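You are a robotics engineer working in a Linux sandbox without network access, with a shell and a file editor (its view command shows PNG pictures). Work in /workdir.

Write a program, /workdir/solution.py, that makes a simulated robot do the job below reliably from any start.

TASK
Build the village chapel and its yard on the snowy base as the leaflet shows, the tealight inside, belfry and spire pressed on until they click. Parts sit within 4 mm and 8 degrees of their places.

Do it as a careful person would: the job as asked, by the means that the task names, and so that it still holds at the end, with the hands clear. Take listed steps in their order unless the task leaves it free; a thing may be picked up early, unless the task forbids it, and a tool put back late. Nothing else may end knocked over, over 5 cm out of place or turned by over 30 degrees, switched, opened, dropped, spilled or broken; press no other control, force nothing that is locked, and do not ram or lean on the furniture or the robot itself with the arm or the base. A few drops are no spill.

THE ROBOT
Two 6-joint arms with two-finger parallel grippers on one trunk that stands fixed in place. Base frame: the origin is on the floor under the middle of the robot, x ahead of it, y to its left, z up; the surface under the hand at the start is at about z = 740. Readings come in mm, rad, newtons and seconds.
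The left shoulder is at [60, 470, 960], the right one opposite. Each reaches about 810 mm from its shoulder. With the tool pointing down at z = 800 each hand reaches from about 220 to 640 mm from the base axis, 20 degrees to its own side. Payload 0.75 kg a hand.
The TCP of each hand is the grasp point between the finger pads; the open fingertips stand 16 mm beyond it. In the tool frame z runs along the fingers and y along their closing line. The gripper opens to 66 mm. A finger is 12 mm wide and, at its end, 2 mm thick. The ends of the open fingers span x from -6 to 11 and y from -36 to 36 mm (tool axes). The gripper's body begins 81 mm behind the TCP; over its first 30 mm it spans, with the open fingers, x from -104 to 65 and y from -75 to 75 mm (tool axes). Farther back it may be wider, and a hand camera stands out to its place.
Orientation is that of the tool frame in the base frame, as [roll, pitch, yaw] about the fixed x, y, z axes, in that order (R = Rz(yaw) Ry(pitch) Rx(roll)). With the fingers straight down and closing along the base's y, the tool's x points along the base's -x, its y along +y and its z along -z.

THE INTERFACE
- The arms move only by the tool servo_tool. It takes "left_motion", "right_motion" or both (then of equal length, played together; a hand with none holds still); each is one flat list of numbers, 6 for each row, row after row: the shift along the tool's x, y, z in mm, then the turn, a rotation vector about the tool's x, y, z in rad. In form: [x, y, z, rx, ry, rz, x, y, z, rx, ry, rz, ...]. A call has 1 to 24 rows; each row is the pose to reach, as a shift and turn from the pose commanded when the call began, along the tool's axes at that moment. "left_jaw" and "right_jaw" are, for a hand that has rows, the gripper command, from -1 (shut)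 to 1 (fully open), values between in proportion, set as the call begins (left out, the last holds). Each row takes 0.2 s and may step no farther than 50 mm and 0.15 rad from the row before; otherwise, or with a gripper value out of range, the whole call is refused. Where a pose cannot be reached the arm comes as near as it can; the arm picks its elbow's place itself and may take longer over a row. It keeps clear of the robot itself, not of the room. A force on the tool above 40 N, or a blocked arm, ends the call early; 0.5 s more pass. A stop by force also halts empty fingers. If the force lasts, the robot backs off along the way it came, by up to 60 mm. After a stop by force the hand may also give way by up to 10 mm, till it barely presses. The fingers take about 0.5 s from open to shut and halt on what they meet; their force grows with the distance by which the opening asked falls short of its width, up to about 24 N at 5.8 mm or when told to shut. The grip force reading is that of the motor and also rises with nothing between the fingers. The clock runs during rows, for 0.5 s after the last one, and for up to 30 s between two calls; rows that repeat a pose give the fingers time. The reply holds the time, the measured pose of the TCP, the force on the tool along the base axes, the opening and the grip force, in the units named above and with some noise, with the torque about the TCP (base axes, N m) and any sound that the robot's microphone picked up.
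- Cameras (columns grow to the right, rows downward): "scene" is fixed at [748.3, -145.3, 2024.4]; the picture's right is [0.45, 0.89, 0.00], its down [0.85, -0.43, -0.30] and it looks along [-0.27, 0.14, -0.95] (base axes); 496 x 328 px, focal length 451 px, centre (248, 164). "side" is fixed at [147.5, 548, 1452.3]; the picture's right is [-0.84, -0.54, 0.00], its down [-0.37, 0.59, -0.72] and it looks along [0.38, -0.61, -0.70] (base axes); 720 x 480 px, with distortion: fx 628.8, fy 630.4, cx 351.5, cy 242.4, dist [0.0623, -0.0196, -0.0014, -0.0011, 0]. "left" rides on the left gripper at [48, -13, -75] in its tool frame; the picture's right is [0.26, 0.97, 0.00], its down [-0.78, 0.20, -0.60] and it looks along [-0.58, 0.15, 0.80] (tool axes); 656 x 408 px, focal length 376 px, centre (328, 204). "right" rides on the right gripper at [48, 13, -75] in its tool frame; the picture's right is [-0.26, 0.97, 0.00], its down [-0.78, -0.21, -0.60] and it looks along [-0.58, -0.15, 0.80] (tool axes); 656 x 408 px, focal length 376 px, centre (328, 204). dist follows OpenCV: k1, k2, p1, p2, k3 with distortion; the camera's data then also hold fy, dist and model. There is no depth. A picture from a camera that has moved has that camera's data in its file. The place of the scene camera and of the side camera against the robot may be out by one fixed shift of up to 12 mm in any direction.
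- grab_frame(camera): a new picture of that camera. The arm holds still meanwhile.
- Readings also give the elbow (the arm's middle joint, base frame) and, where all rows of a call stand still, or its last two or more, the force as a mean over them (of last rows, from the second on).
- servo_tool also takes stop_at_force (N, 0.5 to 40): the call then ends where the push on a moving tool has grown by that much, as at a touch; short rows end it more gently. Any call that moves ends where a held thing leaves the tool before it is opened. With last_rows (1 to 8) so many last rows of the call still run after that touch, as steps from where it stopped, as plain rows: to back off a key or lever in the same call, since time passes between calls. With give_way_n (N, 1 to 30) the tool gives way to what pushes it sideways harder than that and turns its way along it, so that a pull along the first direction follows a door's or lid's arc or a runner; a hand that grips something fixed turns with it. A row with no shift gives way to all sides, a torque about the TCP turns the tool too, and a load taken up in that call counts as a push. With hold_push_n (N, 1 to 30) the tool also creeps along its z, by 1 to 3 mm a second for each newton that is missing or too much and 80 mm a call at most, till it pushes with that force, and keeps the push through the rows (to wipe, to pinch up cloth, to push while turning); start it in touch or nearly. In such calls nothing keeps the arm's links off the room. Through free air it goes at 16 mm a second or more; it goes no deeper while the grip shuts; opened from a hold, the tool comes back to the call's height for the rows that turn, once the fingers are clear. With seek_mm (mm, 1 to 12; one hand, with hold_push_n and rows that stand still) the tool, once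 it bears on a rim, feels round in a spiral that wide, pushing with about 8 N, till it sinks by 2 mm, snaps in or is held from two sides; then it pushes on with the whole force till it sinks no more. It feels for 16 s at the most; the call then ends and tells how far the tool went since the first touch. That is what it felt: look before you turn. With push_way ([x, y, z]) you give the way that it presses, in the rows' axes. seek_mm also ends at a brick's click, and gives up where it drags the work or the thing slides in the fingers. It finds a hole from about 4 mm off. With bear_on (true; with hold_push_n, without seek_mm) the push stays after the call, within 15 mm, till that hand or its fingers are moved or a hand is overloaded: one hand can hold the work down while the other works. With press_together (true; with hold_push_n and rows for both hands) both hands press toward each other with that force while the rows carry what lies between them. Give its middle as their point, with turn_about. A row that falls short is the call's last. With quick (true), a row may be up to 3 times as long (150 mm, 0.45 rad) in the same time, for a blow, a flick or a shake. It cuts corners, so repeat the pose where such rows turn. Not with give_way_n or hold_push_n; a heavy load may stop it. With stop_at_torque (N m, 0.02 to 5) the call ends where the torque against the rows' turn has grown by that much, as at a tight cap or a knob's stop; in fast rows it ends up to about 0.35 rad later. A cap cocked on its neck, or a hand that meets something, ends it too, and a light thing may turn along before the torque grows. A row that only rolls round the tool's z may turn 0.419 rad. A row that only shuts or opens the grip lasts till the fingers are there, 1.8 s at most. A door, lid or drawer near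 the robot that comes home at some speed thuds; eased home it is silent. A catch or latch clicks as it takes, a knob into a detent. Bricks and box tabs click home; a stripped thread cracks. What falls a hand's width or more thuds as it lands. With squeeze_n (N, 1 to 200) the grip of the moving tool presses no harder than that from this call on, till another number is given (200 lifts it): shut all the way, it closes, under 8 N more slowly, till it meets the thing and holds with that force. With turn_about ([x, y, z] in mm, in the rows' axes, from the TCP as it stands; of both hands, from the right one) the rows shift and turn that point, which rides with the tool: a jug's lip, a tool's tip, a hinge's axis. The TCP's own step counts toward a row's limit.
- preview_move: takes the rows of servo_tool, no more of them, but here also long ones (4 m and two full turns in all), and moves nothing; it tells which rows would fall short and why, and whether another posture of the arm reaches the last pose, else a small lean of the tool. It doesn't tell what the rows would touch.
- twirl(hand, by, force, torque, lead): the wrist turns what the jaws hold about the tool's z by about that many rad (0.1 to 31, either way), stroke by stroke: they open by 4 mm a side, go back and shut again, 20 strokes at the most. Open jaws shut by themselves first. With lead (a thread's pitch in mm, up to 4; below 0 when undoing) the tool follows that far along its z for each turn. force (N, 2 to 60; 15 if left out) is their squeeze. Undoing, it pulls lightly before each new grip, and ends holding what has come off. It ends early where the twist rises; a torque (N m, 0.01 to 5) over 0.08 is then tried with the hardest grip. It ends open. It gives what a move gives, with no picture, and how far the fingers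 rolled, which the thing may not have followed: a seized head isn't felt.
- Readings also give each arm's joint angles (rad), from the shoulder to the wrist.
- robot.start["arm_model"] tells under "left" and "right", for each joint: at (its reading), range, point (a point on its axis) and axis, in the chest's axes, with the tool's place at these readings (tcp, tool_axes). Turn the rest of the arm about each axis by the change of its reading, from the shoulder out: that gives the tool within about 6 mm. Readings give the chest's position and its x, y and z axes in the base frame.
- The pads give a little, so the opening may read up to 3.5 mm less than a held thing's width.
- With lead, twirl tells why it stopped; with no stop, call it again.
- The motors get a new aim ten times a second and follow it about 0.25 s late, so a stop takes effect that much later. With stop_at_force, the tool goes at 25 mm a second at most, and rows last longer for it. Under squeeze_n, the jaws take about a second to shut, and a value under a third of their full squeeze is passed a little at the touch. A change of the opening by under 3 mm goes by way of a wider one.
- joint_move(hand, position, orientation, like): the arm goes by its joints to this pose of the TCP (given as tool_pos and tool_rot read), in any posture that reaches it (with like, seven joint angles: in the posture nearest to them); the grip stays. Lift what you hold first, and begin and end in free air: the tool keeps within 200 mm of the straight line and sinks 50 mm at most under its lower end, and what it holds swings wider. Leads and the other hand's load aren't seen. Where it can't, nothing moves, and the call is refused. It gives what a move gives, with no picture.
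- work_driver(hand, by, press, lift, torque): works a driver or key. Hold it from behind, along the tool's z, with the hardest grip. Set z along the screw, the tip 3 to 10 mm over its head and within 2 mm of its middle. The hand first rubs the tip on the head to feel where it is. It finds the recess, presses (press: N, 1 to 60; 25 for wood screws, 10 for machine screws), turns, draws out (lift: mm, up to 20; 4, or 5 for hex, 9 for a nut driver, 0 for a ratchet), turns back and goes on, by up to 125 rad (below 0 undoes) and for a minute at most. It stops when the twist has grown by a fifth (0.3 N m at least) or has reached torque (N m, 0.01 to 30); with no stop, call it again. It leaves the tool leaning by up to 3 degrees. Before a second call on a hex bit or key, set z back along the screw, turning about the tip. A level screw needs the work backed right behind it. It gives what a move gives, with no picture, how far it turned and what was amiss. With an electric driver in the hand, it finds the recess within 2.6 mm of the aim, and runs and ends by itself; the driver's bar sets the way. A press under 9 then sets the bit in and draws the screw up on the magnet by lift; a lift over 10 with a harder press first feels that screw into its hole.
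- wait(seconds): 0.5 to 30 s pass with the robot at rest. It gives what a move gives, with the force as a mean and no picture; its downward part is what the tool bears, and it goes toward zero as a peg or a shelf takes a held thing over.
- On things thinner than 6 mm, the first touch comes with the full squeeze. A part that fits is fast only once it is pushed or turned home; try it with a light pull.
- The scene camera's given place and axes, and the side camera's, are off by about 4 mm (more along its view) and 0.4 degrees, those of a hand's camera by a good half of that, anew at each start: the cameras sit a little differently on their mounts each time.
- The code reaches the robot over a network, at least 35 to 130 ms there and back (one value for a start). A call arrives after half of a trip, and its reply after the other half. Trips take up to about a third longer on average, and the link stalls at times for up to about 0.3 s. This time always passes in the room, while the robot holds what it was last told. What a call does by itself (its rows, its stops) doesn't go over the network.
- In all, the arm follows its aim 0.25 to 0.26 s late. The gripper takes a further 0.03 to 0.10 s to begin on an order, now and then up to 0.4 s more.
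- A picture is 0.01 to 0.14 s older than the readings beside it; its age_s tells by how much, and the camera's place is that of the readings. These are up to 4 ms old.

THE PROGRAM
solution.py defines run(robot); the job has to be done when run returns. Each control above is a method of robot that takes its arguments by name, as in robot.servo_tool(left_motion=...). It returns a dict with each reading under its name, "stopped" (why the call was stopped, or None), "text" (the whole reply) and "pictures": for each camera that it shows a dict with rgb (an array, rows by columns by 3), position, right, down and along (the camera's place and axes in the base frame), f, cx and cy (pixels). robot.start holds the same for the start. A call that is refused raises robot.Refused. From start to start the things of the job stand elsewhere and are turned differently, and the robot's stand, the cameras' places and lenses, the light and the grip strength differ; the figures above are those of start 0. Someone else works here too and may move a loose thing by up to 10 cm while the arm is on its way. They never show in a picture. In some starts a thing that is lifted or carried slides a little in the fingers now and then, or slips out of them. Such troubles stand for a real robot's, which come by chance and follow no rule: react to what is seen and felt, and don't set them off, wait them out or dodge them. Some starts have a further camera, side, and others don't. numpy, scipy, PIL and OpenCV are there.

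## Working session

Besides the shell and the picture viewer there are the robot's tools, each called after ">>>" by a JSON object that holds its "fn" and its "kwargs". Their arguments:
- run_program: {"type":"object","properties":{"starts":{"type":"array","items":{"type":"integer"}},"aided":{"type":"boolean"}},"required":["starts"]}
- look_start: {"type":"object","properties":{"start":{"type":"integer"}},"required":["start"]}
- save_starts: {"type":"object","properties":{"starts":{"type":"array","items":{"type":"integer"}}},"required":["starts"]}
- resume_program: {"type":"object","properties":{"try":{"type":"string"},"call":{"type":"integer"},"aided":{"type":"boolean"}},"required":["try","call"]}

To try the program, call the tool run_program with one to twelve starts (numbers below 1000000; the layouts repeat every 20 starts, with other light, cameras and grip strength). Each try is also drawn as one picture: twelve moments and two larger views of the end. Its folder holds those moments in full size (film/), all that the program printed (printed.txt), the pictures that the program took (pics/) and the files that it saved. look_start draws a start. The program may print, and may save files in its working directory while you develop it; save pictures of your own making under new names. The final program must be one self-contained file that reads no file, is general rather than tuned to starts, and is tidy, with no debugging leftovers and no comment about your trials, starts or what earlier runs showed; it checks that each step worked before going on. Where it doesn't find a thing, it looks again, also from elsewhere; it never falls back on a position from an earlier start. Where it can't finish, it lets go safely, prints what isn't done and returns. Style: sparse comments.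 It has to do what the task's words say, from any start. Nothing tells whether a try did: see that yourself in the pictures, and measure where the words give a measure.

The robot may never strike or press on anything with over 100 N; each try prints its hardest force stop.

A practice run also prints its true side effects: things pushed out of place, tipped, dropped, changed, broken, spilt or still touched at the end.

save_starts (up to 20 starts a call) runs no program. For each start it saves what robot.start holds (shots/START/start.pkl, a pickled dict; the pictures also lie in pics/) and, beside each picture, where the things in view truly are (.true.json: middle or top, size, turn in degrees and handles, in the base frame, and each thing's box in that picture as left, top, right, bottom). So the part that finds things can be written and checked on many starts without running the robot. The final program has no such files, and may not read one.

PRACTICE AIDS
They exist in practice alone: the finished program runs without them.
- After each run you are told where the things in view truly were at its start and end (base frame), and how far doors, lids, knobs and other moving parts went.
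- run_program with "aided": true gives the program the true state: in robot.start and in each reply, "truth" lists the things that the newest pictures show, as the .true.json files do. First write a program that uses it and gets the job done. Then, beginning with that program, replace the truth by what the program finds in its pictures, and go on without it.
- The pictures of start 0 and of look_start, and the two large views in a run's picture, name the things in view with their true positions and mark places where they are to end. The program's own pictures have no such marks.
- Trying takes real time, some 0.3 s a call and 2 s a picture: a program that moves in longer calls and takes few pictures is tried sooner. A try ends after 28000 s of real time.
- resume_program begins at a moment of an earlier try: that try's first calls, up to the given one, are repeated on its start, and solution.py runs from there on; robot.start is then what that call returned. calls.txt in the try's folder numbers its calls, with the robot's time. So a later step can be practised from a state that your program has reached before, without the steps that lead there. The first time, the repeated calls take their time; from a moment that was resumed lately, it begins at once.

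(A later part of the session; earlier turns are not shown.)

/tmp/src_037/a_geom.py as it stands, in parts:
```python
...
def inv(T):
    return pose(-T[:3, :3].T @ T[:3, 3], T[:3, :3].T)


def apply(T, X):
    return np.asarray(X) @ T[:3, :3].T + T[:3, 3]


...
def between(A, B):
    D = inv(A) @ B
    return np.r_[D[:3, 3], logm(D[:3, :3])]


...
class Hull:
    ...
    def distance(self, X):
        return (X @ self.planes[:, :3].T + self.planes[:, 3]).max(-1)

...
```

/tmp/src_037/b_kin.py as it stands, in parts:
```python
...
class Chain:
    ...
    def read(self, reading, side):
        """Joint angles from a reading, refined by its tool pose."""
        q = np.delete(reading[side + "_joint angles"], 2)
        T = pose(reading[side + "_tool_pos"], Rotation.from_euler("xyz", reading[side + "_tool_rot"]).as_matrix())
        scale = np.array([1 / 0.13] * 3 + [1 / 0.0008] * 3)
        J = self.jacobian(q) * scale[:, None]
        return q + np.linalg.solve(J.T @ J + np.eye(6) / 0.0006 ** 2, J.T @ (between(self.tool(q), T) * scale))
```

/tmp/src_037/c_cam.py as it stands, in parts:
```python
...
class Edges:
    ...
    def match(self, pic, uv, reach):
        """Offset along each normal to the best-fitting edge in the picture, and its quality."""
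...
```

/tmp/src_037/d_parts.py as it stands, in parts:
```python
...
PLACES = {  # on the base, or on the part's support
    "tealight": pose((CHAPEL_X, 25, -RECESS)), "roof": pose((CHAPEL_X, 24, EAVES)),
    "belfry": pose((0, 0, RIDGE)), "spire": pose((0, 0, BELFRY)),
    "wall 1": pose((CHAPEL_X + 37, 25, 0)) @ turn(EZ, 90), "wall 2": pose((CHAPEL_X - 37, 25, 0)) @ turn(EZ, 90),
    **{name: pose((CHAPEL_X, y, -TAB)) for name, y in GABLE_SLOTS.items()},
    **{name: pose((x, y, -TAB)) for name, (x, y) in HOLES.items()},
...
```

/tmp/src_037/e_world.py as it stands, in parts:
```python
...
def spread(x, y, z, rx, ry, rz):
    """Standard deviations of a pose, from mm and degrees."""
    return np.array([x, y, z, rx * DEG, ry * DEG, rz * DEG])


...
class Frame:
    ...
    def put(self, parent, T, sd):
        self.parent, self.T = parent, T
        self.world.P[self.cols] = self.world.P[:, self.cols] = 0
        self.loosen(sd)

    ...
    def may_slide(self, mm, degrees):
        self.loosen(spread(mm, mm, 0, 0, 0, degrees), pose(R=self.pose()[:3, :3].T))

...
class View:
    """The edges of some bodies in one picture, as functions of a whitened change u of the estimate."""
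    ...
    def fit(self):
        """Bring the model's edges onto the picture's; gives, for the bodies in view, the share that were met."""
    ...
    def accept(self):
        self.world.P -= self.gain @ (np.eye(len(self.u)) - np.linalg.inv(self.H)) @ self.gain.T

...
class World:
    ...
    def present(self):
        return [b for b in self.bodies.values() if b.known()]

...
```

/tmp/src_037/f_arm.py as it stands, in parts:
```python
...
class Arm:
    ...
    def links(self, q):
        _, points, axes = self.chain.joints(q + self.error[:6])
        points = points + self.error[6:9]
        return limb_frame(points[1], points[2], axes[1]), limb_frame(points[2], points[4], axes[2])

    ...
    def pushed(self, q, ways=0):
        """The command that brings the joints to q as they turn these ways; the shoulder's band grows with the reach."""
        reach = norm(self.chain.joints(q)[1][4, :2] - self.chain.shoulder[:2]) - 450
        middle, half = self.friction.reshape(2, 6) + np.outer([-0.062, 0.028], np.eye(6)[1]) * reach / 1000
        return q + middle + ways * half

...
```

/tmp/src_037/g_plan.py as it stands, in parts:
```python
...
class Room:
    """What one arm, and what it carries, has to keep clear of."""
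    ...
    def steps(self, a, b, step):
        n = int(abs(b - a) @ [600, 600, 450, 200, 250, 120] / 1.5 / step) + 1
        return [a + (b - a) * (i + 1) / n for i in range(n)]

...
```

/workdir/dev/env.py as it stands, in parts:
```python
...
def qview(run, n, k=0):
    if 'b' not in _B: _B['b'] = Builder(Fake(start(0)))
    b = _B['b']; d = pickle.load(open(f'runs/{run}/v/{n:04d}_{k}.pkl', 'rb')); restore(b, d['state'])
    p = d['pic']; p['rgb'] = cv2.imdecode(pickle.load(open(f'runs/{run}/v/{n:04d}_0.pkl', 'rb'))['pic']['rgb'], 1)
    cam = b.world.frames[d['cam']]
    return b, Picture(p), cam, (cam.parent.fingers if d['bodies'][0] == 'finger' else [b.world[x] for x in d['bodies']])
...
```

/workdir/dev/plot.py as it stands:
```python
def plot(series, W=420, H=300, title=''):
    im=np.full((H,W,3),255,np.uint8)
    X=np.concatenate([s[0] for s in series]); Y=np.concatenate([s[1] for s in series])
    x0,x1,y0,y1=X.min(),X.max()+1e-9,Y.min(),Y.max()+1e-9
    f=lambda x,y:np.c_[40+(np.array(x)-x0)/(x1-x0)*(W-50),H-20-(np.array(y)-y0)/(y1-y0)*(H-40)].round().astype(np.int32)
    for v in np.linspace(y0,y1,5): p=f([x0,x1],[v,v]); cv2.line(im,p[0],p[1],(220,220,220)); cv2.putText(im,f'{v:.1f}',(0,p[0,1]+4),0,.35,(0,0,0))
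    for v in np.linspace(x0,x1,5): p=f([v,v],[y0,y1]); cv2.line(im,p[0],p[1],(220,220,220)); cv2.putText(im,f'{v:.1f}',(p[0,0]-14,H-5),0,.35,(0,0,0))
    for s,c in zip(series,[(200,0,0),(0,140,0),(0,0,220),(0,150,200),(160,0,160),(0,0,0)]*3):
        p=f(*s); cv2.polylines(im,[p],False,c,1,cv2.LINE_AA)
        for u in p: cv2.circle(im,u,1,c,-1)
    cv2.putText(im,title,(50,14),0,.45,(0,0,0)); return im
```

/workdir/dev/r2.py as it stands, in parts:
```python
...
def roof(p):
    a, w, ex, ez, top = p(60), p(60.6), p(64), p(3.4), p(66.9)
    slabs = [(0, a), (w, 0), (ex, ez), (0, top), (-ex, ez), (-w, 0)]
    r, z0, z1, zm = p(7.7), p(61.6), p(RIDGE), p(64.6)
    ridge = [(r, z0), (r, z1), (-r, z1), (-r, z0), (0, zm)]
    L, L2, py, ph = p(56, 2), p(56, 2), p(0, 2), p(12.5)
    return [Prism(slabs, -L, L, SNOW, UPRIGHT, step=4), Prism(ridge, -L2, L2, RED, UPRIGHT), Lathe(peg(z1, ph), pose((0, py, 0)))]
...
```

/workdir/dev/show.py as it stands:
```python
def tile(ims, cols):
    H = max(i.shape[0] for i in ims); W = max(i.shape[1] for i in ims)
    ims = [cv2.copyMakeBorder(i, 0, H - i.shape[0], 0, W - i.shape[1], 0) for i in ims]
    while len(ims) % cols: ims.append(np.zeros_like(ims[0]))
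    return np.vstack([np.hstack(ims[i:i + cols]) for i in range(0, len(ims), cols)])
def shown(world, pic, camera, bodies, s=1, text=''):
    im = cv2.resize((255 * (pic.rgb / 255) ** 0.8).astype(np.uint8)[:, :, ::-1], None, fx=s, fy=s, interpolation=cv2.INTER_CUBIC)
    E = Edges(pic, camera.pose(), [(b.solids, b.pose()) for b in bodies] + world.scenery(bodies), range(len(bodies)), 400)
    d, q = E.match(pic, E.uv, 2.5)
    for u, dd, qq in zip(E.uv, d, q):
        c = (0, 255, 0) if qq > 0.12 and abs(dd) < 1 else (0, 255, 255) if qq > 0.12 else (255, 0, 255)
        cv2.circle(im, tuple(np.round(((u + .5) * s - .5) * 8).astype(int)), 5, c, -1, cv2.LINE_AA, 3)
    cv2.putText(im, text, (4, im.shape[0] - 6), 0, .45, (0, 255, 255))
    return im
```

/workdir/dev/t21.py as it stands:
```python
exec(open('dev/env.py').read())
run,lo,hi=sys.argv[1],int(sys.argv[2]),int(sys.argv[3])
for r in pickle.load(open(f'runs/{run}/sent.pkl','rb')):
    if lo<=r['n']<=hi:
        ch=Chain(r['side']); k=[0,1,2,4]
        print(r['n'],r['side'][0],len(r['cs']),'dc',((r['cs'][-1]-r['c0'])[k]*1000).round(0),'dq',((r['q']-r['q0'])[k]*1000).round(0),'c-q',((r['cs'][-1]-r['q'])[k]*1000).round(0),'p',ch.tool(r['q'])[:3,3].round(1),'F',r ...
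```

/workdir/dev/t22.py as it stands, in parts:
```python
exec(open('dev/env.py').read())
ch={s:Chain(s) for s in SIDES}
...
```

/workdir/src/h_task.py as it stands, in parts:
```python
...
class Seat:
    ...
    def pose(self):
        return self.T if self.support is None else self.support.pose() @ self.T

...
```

```bash
cd /workdir; cat > dev/t23.py <<'E'
exec(open('dev/env.py').read())
def LOG(*a): pass
for run in sys.argv[1:]:
    L = open(f'runs/{run}/log.txt').read().splitlines()
    ns = []
    for l in L:
        m = re.match(r'\[(\d+) \d+s\] (ROOF|PLACED (roof|belfry|spire)|(NOTE )?confirm roof)', l)
        if m:
            n = int(m[1])
            ns += [(n, m[2])] if not m[2].startswith('PLACED') else [(n - 1, m[2]), (n, m[2])]
    print(run)
    for n, what in ns:
        try: b, pic, cam, bodies = qview(run, n)
        except Exception as e: print(n, e); continue
        w = b.world; roof = w['roof']
        if roof.parent is not w['base']: continue
        roof.put(w['base'], roof.T, spread(1, 2.5, 2.5, 1.5, 1.5, 1))
        w['base'].may_slide(1, .3)
        v = View(w, pic, cam, [roof, w['base']]); sh = v.fit()
        if not sh: continue
        v.accept()
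        d = between(PLACES['roof'], roof.T) * [1, 1, 1, 57, 57, 57]
        c = apply(inv(w['base'].pose()), cam.pose()[:3, 3])
        print(' ', n, what[:14].ljust(14), cam.parent.side[0], c.round(), {k.name: round(x, 2) for k, x in sh.items()}, d, np.sqrt(np.diag(w.P[roof.cols, roof.cols]))[:3])
E
python dev/t23.py 038_start69 038_start75 038_start72 2>&1 | sed 's/np.float64//g'
```

```text
038_start69
  323 PLACED roof    l [-233.   25.  197.] {'roof': (0.81), 'base': (0.98)} [ 0.53  1.99  0.01 -0.04 -0.4  -0.23] [0.61 0.39 0.34]
  324 PLACED roof    r [-34. -73. 207.] {'roof': (0.96), 'base': (1.0)} [ 0.01  0.99  0.37 -0.11 -0.11 -0.18] [0.45 1.03 0.65]
  354 ROOF           l [-99. 165. 206.] {'roof': (0.94), 'base': (1.0)} [-0.04  3.35  0.04  0.03  0.07 -0.24] [0.45 0.85 0.57]
  356 ROOF           l [-99. 165. 205.] {'roof': (0.98), 'base': (1.0)} [ 0.44  0.68  0.38  0.16  0.24 -0.23] [0.41 0.72 0.49]
  359 PLACED belfry  l [-99. 165. 205.] {'roof': (0.96), 'base': (0.99)} [ 0.3   0.36 -0.15  0.03  0.09 -0.19] [0.45 0.86 0.55]
  360 PLACED belfry  r [-10. -58. 233.] {'roof': (1.0), 'base': (1.0)} [ 0.36  0.15 -0.05 -0.07  0.06 -0.22] [0.62 0.93 0.78]
  393 ROOF           l [-102.   57.  321.] {'roof': (1.0), 'base': (0.99)} [ 0.09  3.    3.38  0.02 -0.05 -0.23] [0.35 0.43 0.67]
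  395 ROOF           l [-102.   57.  320.] {'roof': (1.0), 'base': (0.99)} [-0.82  0.75  1.83  0.3  -0.24 -0.03] [0.35 0.42 0.65]
  398 PLACED spire   l [-102.   57.  320.] {'roof': (1.0), 'base': (1.0)} [ 0.23  0.49 -0.39  0.18  0.    0.08] [0.34 0.41 0.62]
  399 PLACED spire   r [-13.  36. 303.] {'roof': (0.98), 'base': (1.0)} [-0.    0.49 -0.12  0.08  0.03  0.19] [0.36 0.4  0.6 ]
  757 NOTE confirm r l [-146.   70.  194.] {'roof': (1.0), 'base': (1.0)} [ 0.36  3.34 -0.08 -0.11  0.   -0.24] [0.45 0.51 0.51]
  760 NOTE confirm r r [-120.  -61.  191.] {'roof': (0.93), 'base': (0.99)} [ 0.26  3.75 -0.28  0.16  0.17 -0.04] [0.48 0.36 0.51]
  763 NOTE confirm r l [-147.  -22.  195.] {'roof': (0.96), 'base': (0.83)} [ 0.36  3.66  0.04  0.1  -0.03  0.07] [0.39 0.51 0.43]
  792 PLACED roof    l [-234.   25.  196.] {'roof': (0.85), 'base': (0.91)} [ 0.63  2.05  0.15  0.01 -0.28  0.1 ] [0.64 0.45 0.37]
  793 PLACED roof    r [-33. -83. 212.] {'roof': (0.98)} [ 0.57  1.59 -0.06 -0.53 -0.1   0.05] [0.51 1.12 0.79]
038_start75
  260 PLACED roof    l [-230.  -18.  197.] {'roof': (0.88), 'base': (1.0)} [ 0.14  0.37 -0.05 -0.18 -0.03 -0.24] [0.67 0.42 0.33]
  261 PLACED roof    r [-28. -68. 197.] {'roof': (0.91), 'base': (1.0)} [ 0.47 -0.26  0.08 -0.15 -0.15  0.22] [0.44 0.87 0.52]
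  290 ROOF           l [-232.   60.  229.] {'roof': (1.0), 'base': (1.0)} [ 0.84  1.3   0.51 -0.35 -0.05  0.12] [0.8  0.66 0.45]
  293 PLACED belfry  l [-231.   60.  228.] {'roof': (0.99), 'base': (1.0)} [ 0.86  1.37 -0.54 -0.05 -0.13  0.06] [0.82 0.72 0.52]
  294 PLACED belfry  r [ -8. -47. 221.] {'roof': (1.0), 'base': (1.0)} [ 0.78  0.99  0.03 -0.02  0.04  0.08] [0.62 0.89 0.79]
  320 ROOF           l [-230.  -16.  254.] {'roof': (0.9), 'base': (1.0)} [0.85 3.49 1.87 0.26 0.54 0.23] [0.69 0.65 0.54]
  322 ROOF           l [-230.  -17.  254.] {'roof': (0.99), 'base': (0.97)} [ 0.77  0.38 -0.21  0.25  0.26  0.2 ] [0.7  0.67 0.55]
  325 PLACED spire   l [-230.  -17.  254.] {'roof': (0.96), 'base': (0.97)} [ 1.05  0.41 -0.61  0.34 -0.13  0.2 ] [0.71 0.7  0.57]
  326 PLACED spire   r [-13.  32. 288.] {'roof': (0.99), 'base': (1.0)} [ 0.31  0.16 -0.53  0.02  0.   -0.14] [0.37 0.33 0.59]
  634 NOTE confirm r l [-204.  -88.  166.] {'roof': (0.85), 'base': (0.94)} [ 0.49  3.51 -0.28  0.05 -0.21 -0.29] [0.68 0.35 0.41]
  637 NOTE confirm r r [-51. -56. 231.] {'roof': (0.97), 'base': (0.92)} [-0.1   3.15 -0.15 -0.26 -0.24 -0.29] [0.3  0.4  0.55]
  640 NOTE confirm r l [ 68. -74. 195.] {'roof': (0.89), 'base': (1.0)} [-0.38  3.36  0.05 -0.06  0.   -0.37] [0.46 0.4  0.5 ]
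  683 PLACED roof    l [-195.  -11.  260.] {'roof': (0.97), 'base': (0.91)} [ 0.02  1.48 -0.33  0.02  0.07  0.23] [0.59 0.56 0.56]
  684 PLACED roof    r [-28. -70. 204.] {'roof': (0.97), 'base': (0.83)} [-0.03  1.22  0.42 -0.79 -0.08  0.04] [0.49 0.94 0.57]
038_start72
  268 PLACED roof    l [-221.  -53.  198.] {'roof': (0.62), 'base': (0.99)} [-0.29  0.73  0.11  0.33 -0.51  0.03] [0.82 0.34 0.38]
  269 PLACED roof    r [-30. -79. 176.] {'roof': (0.91)} [-0.85  0.82 -0.2  -0.26 -0.06  0.26] [0.74 1.32 0.58]
  298 ROOF           l [-171.   77.  207.] {'roof': (0.98), 'base': (1.0)} [-0.17 -0.01  0.03 -0.34  0.27 -0.16] [0.73 0.63 0.49]
  301 PLACED belfry  l [-171.   76.  207.] {'roof': (0.96), 'base': (1.0)} [ 0.11  0.06 -0.06 -0.2   0.2  -0.07] [0.8  0.63 0.5 ]
  302 PLACED belfry  r [ 27. -37. 226.] {'roof': (0.98)} [ 0.1  -0.56  0.86  0.08  0.52  0.25] [0.74 1.48 1.23]
  334 ROOF           l [-145.   69.  285.] {'roof': (0.96), 'base': (0.97)} [ 0.3   4.09  1.35  0.54  0.78 -0.18] [0.8  0.77 1.15]
  336 ROOF           l [-145.   69.  285.] {'roof': (0.92), 'base': (0.99)} [ 0.32  4.5   1.77  0.56  1.09 -0.22] [0.77 0.77 1.14]
  338 ROOF           l [-145.   69.  284.] {'roof': (0.92), 'base': (1.0)} [ 0.39  2.13  0.97  0.38  1.24 -0.16] [0.53 0.73 1.15]
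  340 ROOF           l [-144.   69.  284.] {'roof': (0.91), 'base': (1.0)} [ 1.24  1.25  0.1   0.49  1.18 -0.15] [0.52 0.72 1.16]
  343 PLACED spire   l [-144.   69.  284.] {'roof': (0.97), 'base': (1.0)} [ 0.22  0.71 -1.78 -0.17  0.42  0.02] [0.52 0.73 1.2 ]
  344 PLACED spire   r [-20.  33. 286.] {'roof': (0.89), 'base': (1.0)} [-0.42  1.45 -0.31  0.03  0.01  0.02] [0.34 0.32 0.52]
  665 confirm roof   l [-146.   70.  195.] {'roof': (1.0), 'base': (0.96)} [ 0.43  2.71 -0.01 -0.34  0.11  0.11] [0.52 0.58 0.51]
```

```bash
cd /workdir; cat > dev/t24.py <<'E'
exec(open('dev/env.py').read())
def LOG(*a): pass
for run in sys.argv[1:]:
    L = open(f'runs/{run}/log.txt').read().splitlines()
    n0 = [int(re.match(r'\[(\d+)', l)[1]) for l in L if 'PLACED spire' in l][0]
    marks = {int(re.match(r'\[(\d+)', l)[1]): l.split('] ', 1)[1][:16] for l in L if 'PLACED' in l or 'DRAW' in l}
    out = []
    for f in sorted(glob.glob(f'runs/{run}/v/*_0.pkl')):
        n = int(f[-10:-6])
        if n < n0 - 1: continue
        b, pic, cam, bodies = qview(run, n)
        w = b.world; roof = w['roof']
        if roof.parent is not w['base']: continue
        roof.put(w['base'], roof.T, spread(.5, 2.5, .3, .3, .3, .5))
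        w['base'].may_slide(1, .3)
        v = View(w, pic, cam, [roof, w['base']]); sh = v.fit()
        s = ''
        if len(sh) == 2 and min(sh.values()) > 0.75:
            v.accept(); d = between(PLACES['roof'], roof.T); sd = np.sqrt(w.P[roof.cols, roof.cols][1, 1])
            if sd < 0.7: s = f'{n}{cam.parent.side[0]}:{d[1]:.1f}'
        if s: out.append(s)
        if n in marks: out.append(f'<{marks[n][7:]}>')
    print(run, ' '.join(out))
E
python dev/t24.py 038_start69 038_start75 038_start72 2>&1
```

```text
038_start69 398l:0.5 399r:0.4 <spire [Tr> <tree 1 [T> <tree 2 [T> 490r:0.5 493l:0.5 495l:0.5 496r:0.4 499l:0.4 502l:0.5 503r:0.5 506l:0.6 507r:-0.2 <tall tree> 523l:0.0 526r:0.6 539r:0.6 540l:0.1 <lantern [> 563l:4.0 575r:3.7 <snowman [> 594r:4.1 596r:4.0 600r:4.1 603r:4.0 <fence 1 [> 614r:4.1 629r:3.7 632l:4.2 <fence 1 [> 651l:3.5 <fence 2 [> <fence 3 [> 739r:3.4 741r:3.5 745r:3.5 752r:3.4 <fence 4 [> 757l:3.4 760r:3.6 763l:3.8 766r:3.4 792l:2.0 <roof [Tru> 800r:1.7 802r:2.3 806l:2.3 809r:1.5
038_start75 325l:0.1 326r:0.1 <spire [Tr> <tree 1 [T> 365r:-0.2 <tree 2 [T> <tall tree> 445l:0.6 448r:-0.3 450r:-0.3 454r:-0.2 457r:-0.3 461r:-0.3 <lantern [> 494r:2.4 <snowman [> <fence 1 [> 560r:3.7 564r:3.5 <fence 2 [> <fence 3 [> 616r:2.7 618r:2.8 622r:2.8 625r:2.7 629r:2.6 <fence 4 [> 634l:3.6 637r:3.3 640l:3.2 643r:2.6 683l:1.4 <roof [Tru> 694r:1.2 702r:1.3 709l:1.3
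038_start72 343l:1.4 344r:1.4 <spire [Tr> 349l:1.0 <tree 1 [T> <tree 2 [T> <tall tree> 464l:1.3 467r:1.3 469r:1.2 475r:1.4 478r:1.4 482r:1.4 <lantern [> 503l:4.1 505l:3.8 509l:3.9 512l:3.5 516l:3.6 <snowman [> 536l:3.4 538l:3.3 542l:3.3 545l:3.2 549l:3.0 <fence 1 [> <fence 2 [> <fence 3 [> 647r:3.5 649r:3.6 653r:3.5 656r:3.4 660r:3.4 <fence 4 [> 665l:2.8 671r:3.4 673r:3.2 686l:3.4 688l:2.5
```

```bash
cd /workdir; awk -F'[][ ]' '$2>=530 && $2<=566' runs/038_start69/log.txt | grep -v "view [0-9]*_[1-9]" | cut -c1-170; cat src/g_plan.py
```

```text
[530 761s]   move left True at [412.7  48.7 842.2] miss [ 0.11 -0.09 -1.7 ] dq [  0.   1.   6.  -4. -10.   2.] F [-0.4 -0.2  2. ] gap 14.9
[530 761s] peck 0 [ 0.42 -0.2  10.8  -0.09 -0.21 -0.15] [0. 0.]
[531 762s]   move left True at [412.3  48.9 837.4] miss [-0.21  0.11 -1.03] dq [ 0.  0.  4. -1. -5. -3.] F [ 0.  -0.3  0.9] gap 14.9
[532 764s]   view 532_0 right lantern:70/74 base:210/218 |u| 0.8 moved [-0.09  0.04  0.01  0.02  0.06  0.01]
[532 764s] merits [0.95 0.09 0.89 0.89 0.12] 
[533 766s]   move left True at [412.9  48.6 831.2] miss [ 0.39 -0.15  2.22] dq [-0. -4. -1.  1.  2. -3.] F [-1.1  2.9  5.7] gap 14.9
[533 766s] seat [ 0.53 -0.21 -0.29 -0.06 -0.09 -0.08] [-1.1  2.9  5.7] 
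[536 769s]   view 535_0 right lantern:68/68 base:208/217 |u| 0.5 moved [-0.68  0.13 -0.05  0.11  0.49  0.02]
[536 769s] merits [0.99 0.18 0.3  0.93 0.07] 
[536 770s]   view 536_0 left lantern:84/123 base:101/103 |u| 1.1 moved [ 0.08 -0.23  0.08 -0.24 -0.08 -0.06]
[536 770s] seated [ 0.13  0.22 -0.28  0.38  0.23 -0.01]
[538 773s]   move left True at [412.   46.8 861.3] miss [-0.15 -1.14  0.15] dq [ 1.  1. -3.  2. -1. -0.] F [ 0.8 -1.1 -2.7] gap 31.6
[539 774s]   view 539_0 right lantern:104/108 base:210/217 |u| 0.7 moved [ 0.3   0.32 -0.31  0.09  0.04 -0.01]
[540 775s]   view 540_0 left lantern:79/99 base:71/72 |u| 0.9 moved [-0.2  -0.49 -0.05 -0.13 -0.06  0.02]
[540 775s] PLACED lantern [True, True] [ 0.22 -0.06 -0.35 -0.05 -0.02  0.  ]
[541 778s]   move right True at [ 386.1 -439.2 1151.8] miss [-0.93  2.85 -1.69] dq [ 8. -0.  5.  2.  0.  8.] F [ 0.5  0.3 -3.3] gap 66.1
[541 778s] saved lantern
[541 780s] PLAN snowman right 0.64 base [ 50. -40. -10.] [-0.  0. 43.] 19 20
[542 783s]   move left True at [ 383.6  428.8 1152.2] miss [-2.04 -0.55 -0.12] dq [ 4. -8.  8. -3. -3.  2.] F [ 4.9 -0.3  2.5] gap 65.8
[543 787s]   move right True at [121.5  96.4 905.7] miss [-0.05  0.62  2.16] dq [-1. -3. -2.  3. -1.  2.] F [ 1.  -9.4 -0.4] gap 66.1
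[544 787s]   view 544_0 right snowman:88/98 strip:77/98 |u| 1.3 moved [ 1.75  0.94  0.24  0.37 -0.02  0.3 ]
[544 790s] PLAN snowman right 0.63 base [ 50. -40. -10.] [-0.  0. 43.] 19 20
[545 793s]   move right True at [285.1  91.1 833.3] miss [ 2.01 -0.71 -1.71] dq [-2.  2.  4. -7. -7.  3.] F [-0.1  0.8  1.7] gap 36.0
[546 794s]   view 546_0 right snowman:69/75 strip:9/9 |u| 0.5 moved [ 0.18 -0.23  0.09  0.08  0.12  0.01]
[547 795s]   move right True at [281.3  91.7 812.4] miss [-1.45  0.12  0.35] dq [ 3.  1. -3. -1.  7.  2.] F [1.3 1.3 1.9] gap 36.0
[548 795s]   move right True at [281.   91.3 808.8] miss [-1.76 -0.27 -0.25] dq [ 3. -1.  2. -0.  2.  1.] F [-0.6 -1.1  1.5] gap 36.0
[549 795s]   move right True at [281.4  91.4 807.3] miss [-1.38 -0.19 -1.73] dq [ 2.  1.  3.  0. -2.  1.] F [-1.6 -4.6  0.9] gap 36.0
[550 796s]   move right True at [282.7  93.6 801.4] miss [-0.11  2.02  1.41] dq [  0.  -2.   1.   3. -10.  -4.] F [-0.3  0.7  2.4] gap 36.0
[551 797s]   view 551_0 right snowman:80/91 |u| 0.8 moved [ 0.23 -0.25  0.13 -0.01  0.03  0.02]
[552 797s]   move right True at [282.5  92.3 800.6] miss [-0.17  0.8   0.6 ] dq [-0. -0. -1.  4. -2. -6.] F [-0.8 -2.4  0.3] gap 36.0
[554 800s]   move right True at [282.1  92.2 813.3] miss [-0.58 -0.13 -1.68] dq [ 0.  3. -0.  2. -0. -5.] F [-0.5 -0.4 -2.6] gap 19.8
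[555 801s]   move right True at [282.5  93.3 837.2] miss [-0.17  0.96  0.21] dq [ 0.  4. -8.  2.  5. -3.] F [ 0.7  2.2 -2.5] gap 19.8
[556 804s]   move right True at [440.6 -70.7 841.9] miss [1.09 0.29 2.17] dq [-3. -2. -4.  7.  3. -8.] F [-0.7 -0.9  4.6] gap 19.8
[557 805s]   view 557_0 right snowman:74/94 base:172/172 |u| 1.3 moved [ 0.82  0.81  0.36  1.   -1.8  -0.38]
[558 807s]   move right True at [437.9 -71.6 821.9] miss [-2.15  0.07 -2.31] dq [ 4.  2.  4. -5. -1.  4.] F [ 0.5 -0.2  1.5] gap 19.8
[560 813s]   move left True at [339.5   8.7 823. ] miss [-0.37 -0.46 -1.68] dq [ 1.  4. -1. -3. -3.  8.] F [0.7 0.8 1.1] gap 65.8
[561 814s]   view 561_0 left snowman:76/86 base:204/210 |u| 1.4 moved [-0.56  0.1  -0.56  0.01  0.04  0.03]
[562 815s]   move right True at [440.2 -72.2 821. ] miss [ 0.47 -0.    0.34] dq [-1.  1. -3.  1.  3. -5.] F [-3.2 -1.  -0.6] gap 19.8
[564 816s]   view 563_0 left snowman:76/88 base:205/211 |u| 0.6 moved [-0.11 -0.09  0.17 -0.06  0.09  0.03]
[564 816s]   view 564_0 right snowman:71/93 base:173/173 |u| 0.6 moved [-0.09 -0.04 -0.11 -0.06  0.1   0.03]
[565 817s]   move right True at [438.9 -71.2 817.2] miss [-0.86  0.98 -0.02] dq [ 2.  0. -0.  1. -1. -4.] F [ 0.7 -0.2  2.1] gap 19.8
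[565 817s] peck 0 [-1.13 -0.62 12.48  0.05  0.02  0.29] [0. 0.]
[566 819s]   move right True at [439.6 -72.1 811. ] miss [-0.13  0.15 -0.7 ] dq [ 0.  3. -3.  1.  3.  6.] F [-0.9  0.5  1.6] gap 19.8


# ---------------------------------------------------------------- planning

PAD = np.array([2.6, 0, 10.5])


class Room:
    """What one arm, and what it carries, has to keep clear of."""

    def __init__(self, arm, skip=(), extra=(), alone=False, near=False):
        world, other = arm.world, arm.other()
        self.arm = arm
        hulls = [(h, np.eye(4), 0) for h in FURNITURE] + [(h, T, 0) for body, T in extra for h in body.hulls]
        hulls += [(h, b.pose(), 0) for b in world.present() if b not in skip and b.root() is not arm for h in b.hulls]
        if not alone:
            parts = other.limbs() + [(f.solids, f.pose()) for f in other.fingers]
            hulls += [(h, T, 0 if near else 12) for solids, T in parts for h in solids]
        hulls = [(h, T, margin + arm.caution) for h, T, margin in hulls]
        self.planes = [(h.planes @ inv(T) - [0, 0, 0, margin]).astype(np.float32) for h, T, margin in hulls]
        self.middles = np.array([apply(T, h.middle) for h, T, _ in hulls])
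        self.radii = np.array([h.radius + margin for h, _, margin in hulls])
        self.all, self.first = np.vstack(self.planes), np.cumsum([0] + [len(p) for p in self.planes[:-1]])
        held = [apply(inv(arm.pose()) @ b.pose(), h.cloud(7)) for b in world.present() if b.root() is arm for h in b.hulls]
        self.load = np.vstack(held) if held else None

    def distance(self, X, most=30.0):
        middle = (X.min(0) + X.max(0)) / 2
        radius = norm(X - middle).max() + most
        near = np.maximum.reduceat(self.all[:, :3] @ middle + self.all[:, 3], self.first) < radius
        near = np.flatnonzero(near & (norm(self.middles - middle) < self.radii + radius))
        X = np.vstack([X.T, np.ones(len(X))]).astype(np.float32)
        return min([most] + [(self.planes[i] @ X).max(0).min() for i in near])

    def hand(self, T, gap):
        finger = self.arm.clouds[0] + [0, gap / 2, 0]
        return min(self.distance(apply(T, np.vstack([finger, finger * [1, -1, 1]]))),
                   self.distance(apply(T, self.arm.clouds[1])) - 2)

    def clearance(self, q, gap, loaded=True):
        T = self.arm.pose(q)
        found = [self.hand(T, gap)] + [self.distance(apply(M, X)) for M, X in zip(self.arm.links(q), self.arm.clouds[2:])]
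        return min(found + [self.distance(apply(T, self.load))] if loaded and self.load is not None else found)

    def steps(self, a, b, step):
        n = int(abs(b - a) @ [600, 600, 450, 200, 250, 120] / 1.5 / step) + 1
        return [a + (b - a) * (i + 1) / n for i in range(n)]

    def route(self, goal, gap):
        """Joint angles at the corners of a free way to the goal, or None."""
        arm = self.arm
        nodes = [arm.q, goal, home(arm)] + retreats(arm, arm.q) + retreats(arm, goal)
        for wide, aside in ((20, 35), (10, 70), (4, 0)):
            way = self.connect(nodes, gap, wide)
            if way or not aside:
                return way
            nodes += [q for end in nodes[:2] for q in sidesteps(arm, end, aside) if self.clearance(q, gap) > wide / 3]

    def connect(self, nodes, gap, wide):
        """The shortest way through some of the nodes, from the first to the second, that is so wide between its ends."""
        ends = [(self.clearance(q, gap), self.arm.pose(q)[:3, 3]) for q in nodes[:2]]

        def free(a, b):
            for q in self.steps(a, b, min(12, wide + 2))[::-1]:
                p = self.arm.pose(q)[:3, 3]
                if self.clearance(q, gap) < min([wide] + [c - 2 + wide * norm(p - tip) / 130 for c, tip in ends]):
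                    return False
            return True

        length = norm((np.array(nodes)[:, None] - nodes) * [6, 6, 4, 2, 2, 0.7]) + 0.2
        checked = set()
        while True:
            far, before = dijkstra(length, indices=0, return_predecessors=True)
            if far[1] == np.inf:
                return None
            way = [1]
            while way[0]:
                way.insert(0, before[way[0]])
            for i, j in zip(way, way[1:]):
                if (i, j) not in checked and not free(nodes[i], nodes[j]):
                    length[i, j] = length[j, i] = np.inf
                    break
                checked.add((i, j))
            else:
                return [nodes[i] for i in way]


def home(arm):
    return np.array([0.1, -0.25, 1.55, 0, 1.55, 0.1])


def retreats(arm, q):
    """Postures above and behind this one."""
    T = arm.pose(q)
    inward = np.r_[arm.chain.shoulder[:2] - T[:2, 3], 0]
    inward /= norm(inward)
    shifts = [up * EZ + back * inward for up, back in ((25, 0), (60, 0), (110, 15), (170, 40), (230, 90), (120, 130))]
    found = [arm.solve(pose(shift) @ T, q) for shift in shifts + [-70 * T[:3, 2] + 10 * EZ]]
    return [q for q in found if q is not None]


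def sidesteps(arm, q, far):
    found = [arm.solve(pose((x, y, up)) @ arm.pose(q), q) for x, y in disc(0, 0, far, 8) for up in (5, far)]
    return [q for q in found if q is not None]


def awkward(q):
    """A cost for postures near full stretch, a straight wrist or a limit."""
    if q is None or not 0.12 < q[4] < 1.8 or abs(q[3]) > 2.2 or abs(q[5]) > 2.85 or q[1] > 1.175:
        return np.inf
    return (8 * max(0, 0.5 - (q[2] - ELBOW)) ** 2 + 6 * max(0, 0.45 - q[4]) ** 2 + 0.3 * max(0, abs(q[3]) - 1) ** 2
            + max(0, abs(q[5]) - 2.5) + 200 * max(0, q[1] - 1.1) ** 2)


def cramped(clearance):
    return np.inf if clearance < 1.0 else 4 / clearance


ANY_WAY, TWO_WAYS = tuple(range(0, 360, 15)), (0, 180)
ACROSS = turn(EZ, 90)
Grip = namedtuple("Grip", "cost T opening width")
Move = namedtuple("Move", "cost arm grip seat")


def pinch(pads, opening, width, tilts=(0, 125), frame=np.eye(4)):
    """Grips that close along a frame's y, the pads at places (x, z, cost) and the fingers leaning toward +x."""
    return [Grip(cost + (tilt / 60) ** 2 + 0.1 * flip,
                 frame @ pose((x, 0, z)) @ turn(EY, 180 - tilt) @ turn(EZ, 180 * flip) @ pose(-PAD), opening, width)
            for x, z, cost in pads for tilt in range(tilts[0], tilts[1] + 1, 5) for flip in (0, 1)]


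class Handling:
    """How a kind of part is held and set in.

    turns: those that change nothing in its shape; period: the least turn that changes nothing in its looks;
    levels: heights over its place at which it may catch; rise: the height from which it must come straight down;
    rests: the tilts at which it can come to rest on the table; slip: how it may shift in the fingers between two looks.
    """

    def __init__(self, grips, turns=ANY_WAY, period=1, levels=(TAB,), rise=None, rests=()):
        self.grips, self.turns, self.period = sorted(grips, key=lambda grip: grip.cost), turns, period
        self.levels, self.rise, self.rests = levels, rise or levels[0], rests
        self.slip = spread(0.25, 0.1, 0.25, 0.5, 0.7, 0.25) * ([1, 0.5, 1, 0.3, 1, 0.5] if turns == TWO_WAYS else 1)


GABLE = Handling(pinch([(0, 97, 0), (-14, 87, 0.1), (-24, 77, 0.3), (-44.5, 56, 0.9)], 20, 5, (0, 80)), TWO_WAYS, 360, (9.1,))
HANDLING = {
    "base": Handling(pinch([(0, -0.5, 0)], 18.2, 16, (-65, 65), pose((CHAPEL_X, -1.1, 0))), (0,)),
    "door gable": GABLE, "window gable": GABLE,
    "wall": Handling(pinch([(0, 52, 0), (12, 53, 0.1), (-12, 53, 0.1), (22, 54, 0.2), (-22, 54, 0.2), (-49, 52, 0.9)],
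                           16, 5, (0, 75)), TWO_WAYS, levels=(68, 38.7, 32.6), rise=72),
    "fence": Handling(pinch([(0, 29.5, 0), (-12, 29.5, 0.2), (12, 29.5, 0.2), (-24, 29, 0.6), (24, 29, 0.6)], 16, 4, (0, 65))
                      + pinch([(0, 25, 0.6)], OPEN, 56, (0, 65), ACROSS), TWO_WAYS),
    "roof": Handling(pinch([(x, 72, abs(x) / 40) for x in (-14, -25, -36, -47, 14)], 32, 15.4, (0, 65), ACROSS),
                     TWO_WAYS, levels=(), rise=60, rests=(0,)),
    "tealight": Handling(pinch([(0, 19, 0)], 54, 36), levels=(RECESS,), rests=(0, 90, 132)),
    "belfry": Handling(pinch([(0, 17, 0)], 46, 28), period=60, levels=(12.5,), rests=(0, 90)),
    "spire": Handling(pinch([(0, 10, 0)], 48, 31.4), rests=(0, 110)),
    "tree": Handling(pinch([(0, 24, 0)], 46, 22) + pinch([(0, 42, 3)], 40, 20), rests=(107, 63)),
    "tall tree": Handling(pinch([(0, 23, 0)], 52, 26) + pinch([(0, 52, 3)], 42, 22), rests=(102, 60)),
    "lantern": Handling(pinch([(0, 73, 0), (-2, 73, 1)], 32, 15), rests=(88,)),
    "snowman": Handling(pinch([(0, 43, 0)], 36, 19) + pinch([(0, 23.6, 3)], 44, 27), period=360, rests=(100, 64)),
}


def hold_cost(room, where, grip, rise):
    """The cost of holding a part at a place, and of coming there from above."""
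    arm, T = room.arm, where @ grip.T
    q = arm.solve(T) if abs(T[2, 1]) < 0.2 and T[2, 2] < -0.1 else None
    cost = awkward(q)
    if cost < np.inf:
        cost = max(cost, awkward(arm.solve(raised(T, rise), q)))
    if cost < np.inf:
        cost += cramped(min(room.clearance(q, grip.opening, False), room.hand(raised(T, rise / 2), grip.opening) + 2))
    return cost


def plan_move(arm, source, seat, limit=np.inf):
    """The best way for one arm to bring a part from a pose to a seat."""
    how, target = HANDLING[seat.part.kind], seat.pose()
    room, best = Room(arm, [seat.part], alone=True), Move(limit, None, None, None)
    askew = (np.subtract.outer(how.turns, how.turns) % how.period > 0) & (source[2, 2] > 0.9)
    for grip in how.grips:
        if grip.cost + 0.27 > best.cost:
            break
        here = np.array([hold_cost(room, source @ turn(EZ, a), grip, 25) for a in how.turns])
        if grip.cost + here.min() < best.cost:
            there = np.array([hold_cost(room, target @ turn(EZ, a), grip, seat.rise + 16) for a in how.turns])
            costs = np.where(askew, np.inf, grip.cost + here[:, None] + there)
            i, j = np.unravel_index(costs.argmin(), costs.shape)
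            if costs[i, j] < best.cost:
                best = Move(costs[i, j], arm, grip._replace(T=turn(EZ, how.turns[i]) @ grip.T),
                            seat.turned(how.turns[j] - how.turns[i]))
    return best


def viewpoints(arm, bodies, point, interest=None, distances=(170, 230, 300), heights=(20, 38, 58), avoid=()):
    """Postures that aim a hand's camera at a point; first those where it learns most about the rows of interest."""
    room, world, here, options = Room(arm), arm.world, arm.q, []
    back = turn(EX, -5) @ inv(arm.camera.T)
    for far, up, around in itertools.product(distances, heights, range(0, 360, 20)):
        eye = pose(point) @ turn(EZ, around) @ turn(EY, 90 + up) @ pose((0, 0, -far))
        found = [arm.solve(eye @ turn(EZ, roll) @ back) for roll in range(0, 360, 30)]
        found = [(awkward(q) + 0.05 * norm(q - here), q) for q in found if q is not None]
        options += sorted(found, key=lambda f: f[0])[:1]
    options = [(cost, q) for cost, q in sorted(options, key=lambda f: f[0])
               if cost < 1.5 and all(norm(q - a) > 0.3 for a in avoid) and room.clearance(q, arm.gap) > 15]
    if interest is None:
        return [q for _, q in options]
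    scored, prior = [], np.trace(interest @ world.P @ interest.T)
    for cost, q in options[::len(options) // 24 + 1]:
        arm.q, arm.now = q, None
        learnt = View(world, arm.sample, arm.camera, bodies).promise(interest)
        scored.append((np.log(prior - learnt) + 0.3 * cost, q))
    arm.q, arm.now = here, None
    return [q for _, q in sorted(scored, key=lambda s: s[0])]
```

```bash
cd /workdir; cat > dev/t25.py <<'E'
exec(open('dev/env.py').read())
def LOG(*a): pass
run, lo, hi = sys.argv[1], int(sys.argv[2]), int(sys.argv[3])
views = sorted(int(f[-10:-6]) for f in glob.glob(f'runs/{run}/v/*_0.pkl'))
for r in pickle.load(open(f'runs/{run}/sent.pkl', 'rb')):
    if not lo <= r['n'] <= hi: continue
    b, pic, cam, bodies = qview(run, max(v for v in views if v <= r['n']))
    w = b.world; arm = w.arms[r['side']]; arm.q = r['q0']; arm.now = None
    room = Room(arm, [x for x in w.present() if x.name not in ('roof', 'belfry', 'spire')], alone=True)
    room.middles[:3] += 1e5
    qs = [r['q0']] + [c - (arm.pushed(c) - c) for c in r['cs'][:-2]] + [r['q']]
    best = {}
    for a, c in zip(qs, qs[1:]):
        for q in room.steps(a, c, 4):
            T = arm.pose(q); finger = arm.clouds[0] + [0, arm.gap / 2, 0]
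            ds = dict(finger=room.distance(apply(T, np.vstack([finger, finger * [1, -1, 1]])), 60), palm=room.distance(apply(T, arm.clouds[1]), 60),
                      fore=room.distance(apply(arm.links(q)[1], arm.clouds[3]), 60))
            for k, d in ds.items():
                if d < best.get(k, (60,))[0]: best[k] = (round(float(d), 1), T[:3, 3].round())
    print(r['n'], r['side'], len(r['cs']), best)
E
python dev/t25.py 038_start69 524 562; python dev/t25.py 038_start72 478 503;  python dev/t25.py 038_start75 457 494
```

```text
524 left 5 {'finger': (9.6, array([413.,  50., 848.])), 'palm': (19.2, array([414.,  49., 851.]))}
525 right 5 {'finger': (16.0, array([391., -77., 823.]))}
527 left 2 {'finger': (10.7, array([413.,  49., 848.])), 'palm': (19.5, array([413.,  49., 848.]))}
530 left 2 {'finger': (9.1, array([413.,  48., 842.])), 'palm': (19.3, array([413.,  48., 843.]))}
531 left 3 {'finger': (7.5, array([412.,  49., 837.])), 'palm': (16.1, array([411.,  50., 832.]))}
533 left 3 {'finger': (6.5, array([413.,  49., 831.])), 'palm': (14.5, array([410.,  52., 820.]))}
534 left 2 {'finger': (6.4, array([413.,  49., 831.])), 'palm': (17.1, array([413.,  49., 831.]))}
537 left 4 {'finger': (6.6, array([413.,  49., 831.])), 'palm': (17.1, array([413.,  49., 831.]))}
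538 left 5 {'finger': (7.1, array([413.,  47., 838.])), 'palm': (17.8, array([413.,  47., 835.]))}
541 right 5 {'finger': (16.7, array([390., -77., 822.]))}
542 left 9 {'finger': (14.4, array([412.,  45., 867.])), 'palm': (24.1, array([412.,  45., 867.]))}
543 right 5 {}
545 right 9 {}
547 right 3 {}
548 right 2 {}
549 right 2 {}
550 right 2 {}
552 right 2 {}
553 right 4 {}
554 right 4 {}
555 right 6 {}
556 right 9 {'palm': (27.7, array([412., -28., 870.])), 'finger': (11.7, array([412., -28., 870.]))}
558 right 5 {'finger': (7.2, array([438., -72., 822.])), 'palm': (25.1, array([438., -76., 815.]))}
560 left 9 {'finger': (30.6, array([364.,  33., 858.]))}
562 right 2 {'finger': (8.5, array([440., -72., 821.])), 'palm': (28.5, array([440., -72., 821.]))}
480 left 4 {'finger': (6.6, array([432.,  67., 834.])), 'palm': (20.9, array([432.,  66., 834.]))}
481 left 5 {'finger': (7.0, array([433.,  66., 838.])), 'palm': (21.6, array([433.,  66., 838.]))}
484 right 5 {'finger': (22.4, array([365., -52., 834.]))}
485 left 9 {'finger': (14.2, array([432.,  66., 871.])), 'palm': (29.4, array([432.,  66., 871.]))}
486 right 5 {}
488 right 9 {}
490 right 4 {}
491 right 2 {}
492 right 2 {}
494 right 2 {}
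495 right 2 {}
496 right 4 {}
497 right 4 {}
498 right 6 {}
499 right 5 {'palm': (26.8, array([416., -53., 839.])), 'finger': (13.2, array([404., -23., 851.]))}
501 right 5 {'finger': (9.6, array([416., -53., 840.])), 'palm': (23.7, array([411., -58., 813.]))}
502 left 5 {'palm': (52.6, array([445., 111., 904.]))}
459 left 4 {'finger': (6.3, array([438.,  33., 831.])), 'palm': (16.7, array([438.,  33., 831.]))}
460 left 5 {'finger': (5.9, array([438.,  33., 835.])), 'palm': (17.4, array([438.,  33., 835.]))}
463 right 5 {}
464 left 9 {'finger': (12.6, array([439.,  31., 868.])), 'palm': (24.6, array([439.,  31., 868.]))}
465 right 5 {}
467 right 5 {}
469 right 4 {}
470 right 2 {}
471 right 2 {}
473 right 4 {}
474 right 4 {}
475 right 6 {}
476 right 9 {'finger': (11.0, array([418., -26., 894.])), 'palm': (31.6, array([441., -92., 839.]))}
478 right 5 {'finger': (5.9, array([441., -89., 822.])), 'palm': (25.9, array([436., -92., 814.]))}
479 left 9 {'finger': (43.6, array([376.,  28., 866.]))}
481 right 2 {'finger': (8.1, array([440., -90., 819.])), 'palm': (27.6, array([440., -90., 819.]))}
484 right 2 {'finger': (6.6, array([440., -90., 816.])), 'palm': (25.8, array([440., -90., 816.]))}
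485 right 3 {'finger': (7.3, array([439., -90., 812.])), 'palm': (20.4, array([439., -92., 804.]))}
487 right 3 {'finger': (7.3, array([440., -90., 802.])), 'palm': (19.9, array([440., -90., 802.]))}
488 right 2 {'finger': (7.8, array([441., -90., 803.])), 'palm': (19.4, array([441., -90., 803.]))}
491 right 4 {'finger': (7.5, array([441., -90., 803.])), 'palm': (19.3, array([441., -90., 803.]))}
492 right 5 {'finger': (4.3, array([444., -87., 823.])), 'palm': (19.7, array([441., -89., 807.]))}
```

```bash
cd /workdir; cat > dev/t26.py <<'E'
exec(open('dev/env.py').read())
def LOG(*a): pass
run, lo, hi = sys.argv[1], int(sys.argv[2]), int(sys.argv[3])
for f in sorted(glob.glob(f'runs/{run}/v/*_0.pkl')):
    n = int(f[-10:-6])
    if not lo <= n <= hi: continue
    b, pic, cam, bodies = qview(run, n)
    w = b.world; roof = w['roof']
    roof.put(w['base'], roof.T, spread(.3, 2.5, .2, .2, .2, .3))
    w['base'].may_slide(1, .3)
    v = View(w, pic, cam, [roof, w['base'], w['door gable']]); sh = v.fit()
    if roof in sh:
        v.accept(); d = between(PLACES['roof'], roof.T); sd = np.sqrt(w.P[roof.cols, roof.cols][1, 1])
        print(n, cam.parent.side[0], f'{d[1]:.1f} sd {sd:.1f}', {k.name: round(float(x), 2) for k, x in sh.items()})
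E
python dev/t26.py 038_start69 536 576; echo; python dev/t26.py 038_start72 478 505; echo; python dev/t26.py 038_start75 457 500; python dev/t21.py 038_start69 555 562
```

```text
536 l 0.1 sd 1.0 {'roof': 0.78, 'base': 0.98, 'door gable': 0.69}
539 r 0.7 sd 0.3 {'roof': 0.77, 'base': 0.96, 'door gable': 0.75}
540 l 0.3 sd 0.5 {'roof': 0.82, 'base': 0.99, 'door gable': 0.8}
544 r -0.2 sd 1.0 {'roof': 0.9, 'base': 0.86, 'door gable': 0.96}
557 r 0.3 sd 2.5 {'roof': 0.0, 'base': 1.0}
561 l 3.4 sd 0.8 {'roof': 0.66, 'base': 0.96, 'door gable': 0.93}
563 l 3.9 sd 0.7 {'roof': 0.83, 'base': 0.98, 'door gable': 0.94}
567 l 3.7 sd 0.7 {'roof': 0.71, 'base': 0.97, 'door gable': 0.93}
570 l 3.9 sd 0.7 {'roof': 0.71, 'base': 0.97, 'door gable': 0.92}
571 r 0.2 sd 1.7 {'roof': 0.0, 'base': 0.99}
574 l 3.9 sd 0.7 {'roof': 0.75, 'base': 0.96, 'door gable': 0.93}
575 r 3.8 sd 0.4 {'roof': 0.79, 'base': 1.0, 'door gable': 1.0}

478 r 1.5 sd 0.4 {'roof': 0.86, 'base': 0.96, 'door gable': 0.77}
479 l 1.0 sd 0.8 {'roof': 0.88, 'base': 1.0, 'door gable': 1.0}
482 r 1.5 sd 0.4 {'roof': 0.94, 'base': 0.96, 'door gable': 0.77}
483 l 1.0 sd 0.5 {'roof': 0.73, 'base': 1.0, 'door gable': 0.97}
487 r -0.3 sd 1.5 {'roof': 0.91, 'base': 0.91, 'door gable': 0.98}
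500 r 3.2 sd 1.0 {'roof': 0.82, 'base': 1.0, 'door gable': 0.74}
503 l 3.2 sd 0.4 {'roof': 0.75, 'base': 0.99, 'door gable': 0.58}
505 l 4.0 sd 0.3 {'roof': 0.92, 'base': 0.99, 'door gable': 0.58}

457 r -0.2 sd 0.3 {'roof': 0.85, 'base': 0.97}
458 l 1.0 sd 0.9 {'roof': 0.69, 'base': 1.0, 'door gable': 0.61}
461 r -0.3 sd 0.3 {'roof': 0.87, 'base': 0.97}
462 l 0.3 sd 0.5 {'roof': 0.79, 'base': 1.0, 'door gable': 0.91}
477 r 1.1 sd 0.9 {'roof': 0.76, 'base': 1.0}
480 l 2.2 sd 1.6 {'roof': 0.54, 'base': 0.96, 'door gable': 0.78}
482 l -0.2 sd 1.7 {'roof': 0.19, 'base': 0.98, 'door gable': 0.75}
486 l 1.7 sd 1.9 {'roof': 0.54, 'base': 0.97, 'door gable': 0.78}
489 l 2.2 sd 1.6 {'roof': 0.59, 'base': 0.97, 'door gable': 0.73}
493 l 2.0 sd 1.5 {'roof': 0.54, 'base': 0.97, 'door gable': 0.76}
494 r 2.5 sd 0.4 {'roof': 0.9, 'base': 0.99, 'door gable': 0.51}
555 r 6 dc [  0. -33. -17.  48.] dq [  0. -31. -25.  54.] c-q [  2. -56.  -7.  -3.] p [284.4  95.9 837.2] F [ 1.  2. -2.]
556 r 9 dc [-451. -151.  380. -194.] dq [-451. -206.  370. -189.] c-q [ 2. -2.  3. -9.] p [442.6 -67.9 842.5] F [-1. -1.  5.]
558 r 5 dc [-15.  29.  16. -39.] dq [ -9.  30.  21. -42.] c-q [-4. -3. -2. -6.] p [440.2 -68.7 822.5] F [ 0. -0.  2.]
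560 l 9 dc [1161.  892.  148. -920.] dq [1157.  882.  140. -917.] c-q [ 4. -3. -4.  0.] p [330.3  -2.1 827.4] F [1. 1. 1.]
562 r 2 dc [ -2. -19.  -4.  -9.] dq [-4.  1. -3. -4.] c-q [ -1. -26.  -4.  -9.] p [442.4 -69.3 821.7] F [-3. -1. -1.]
```

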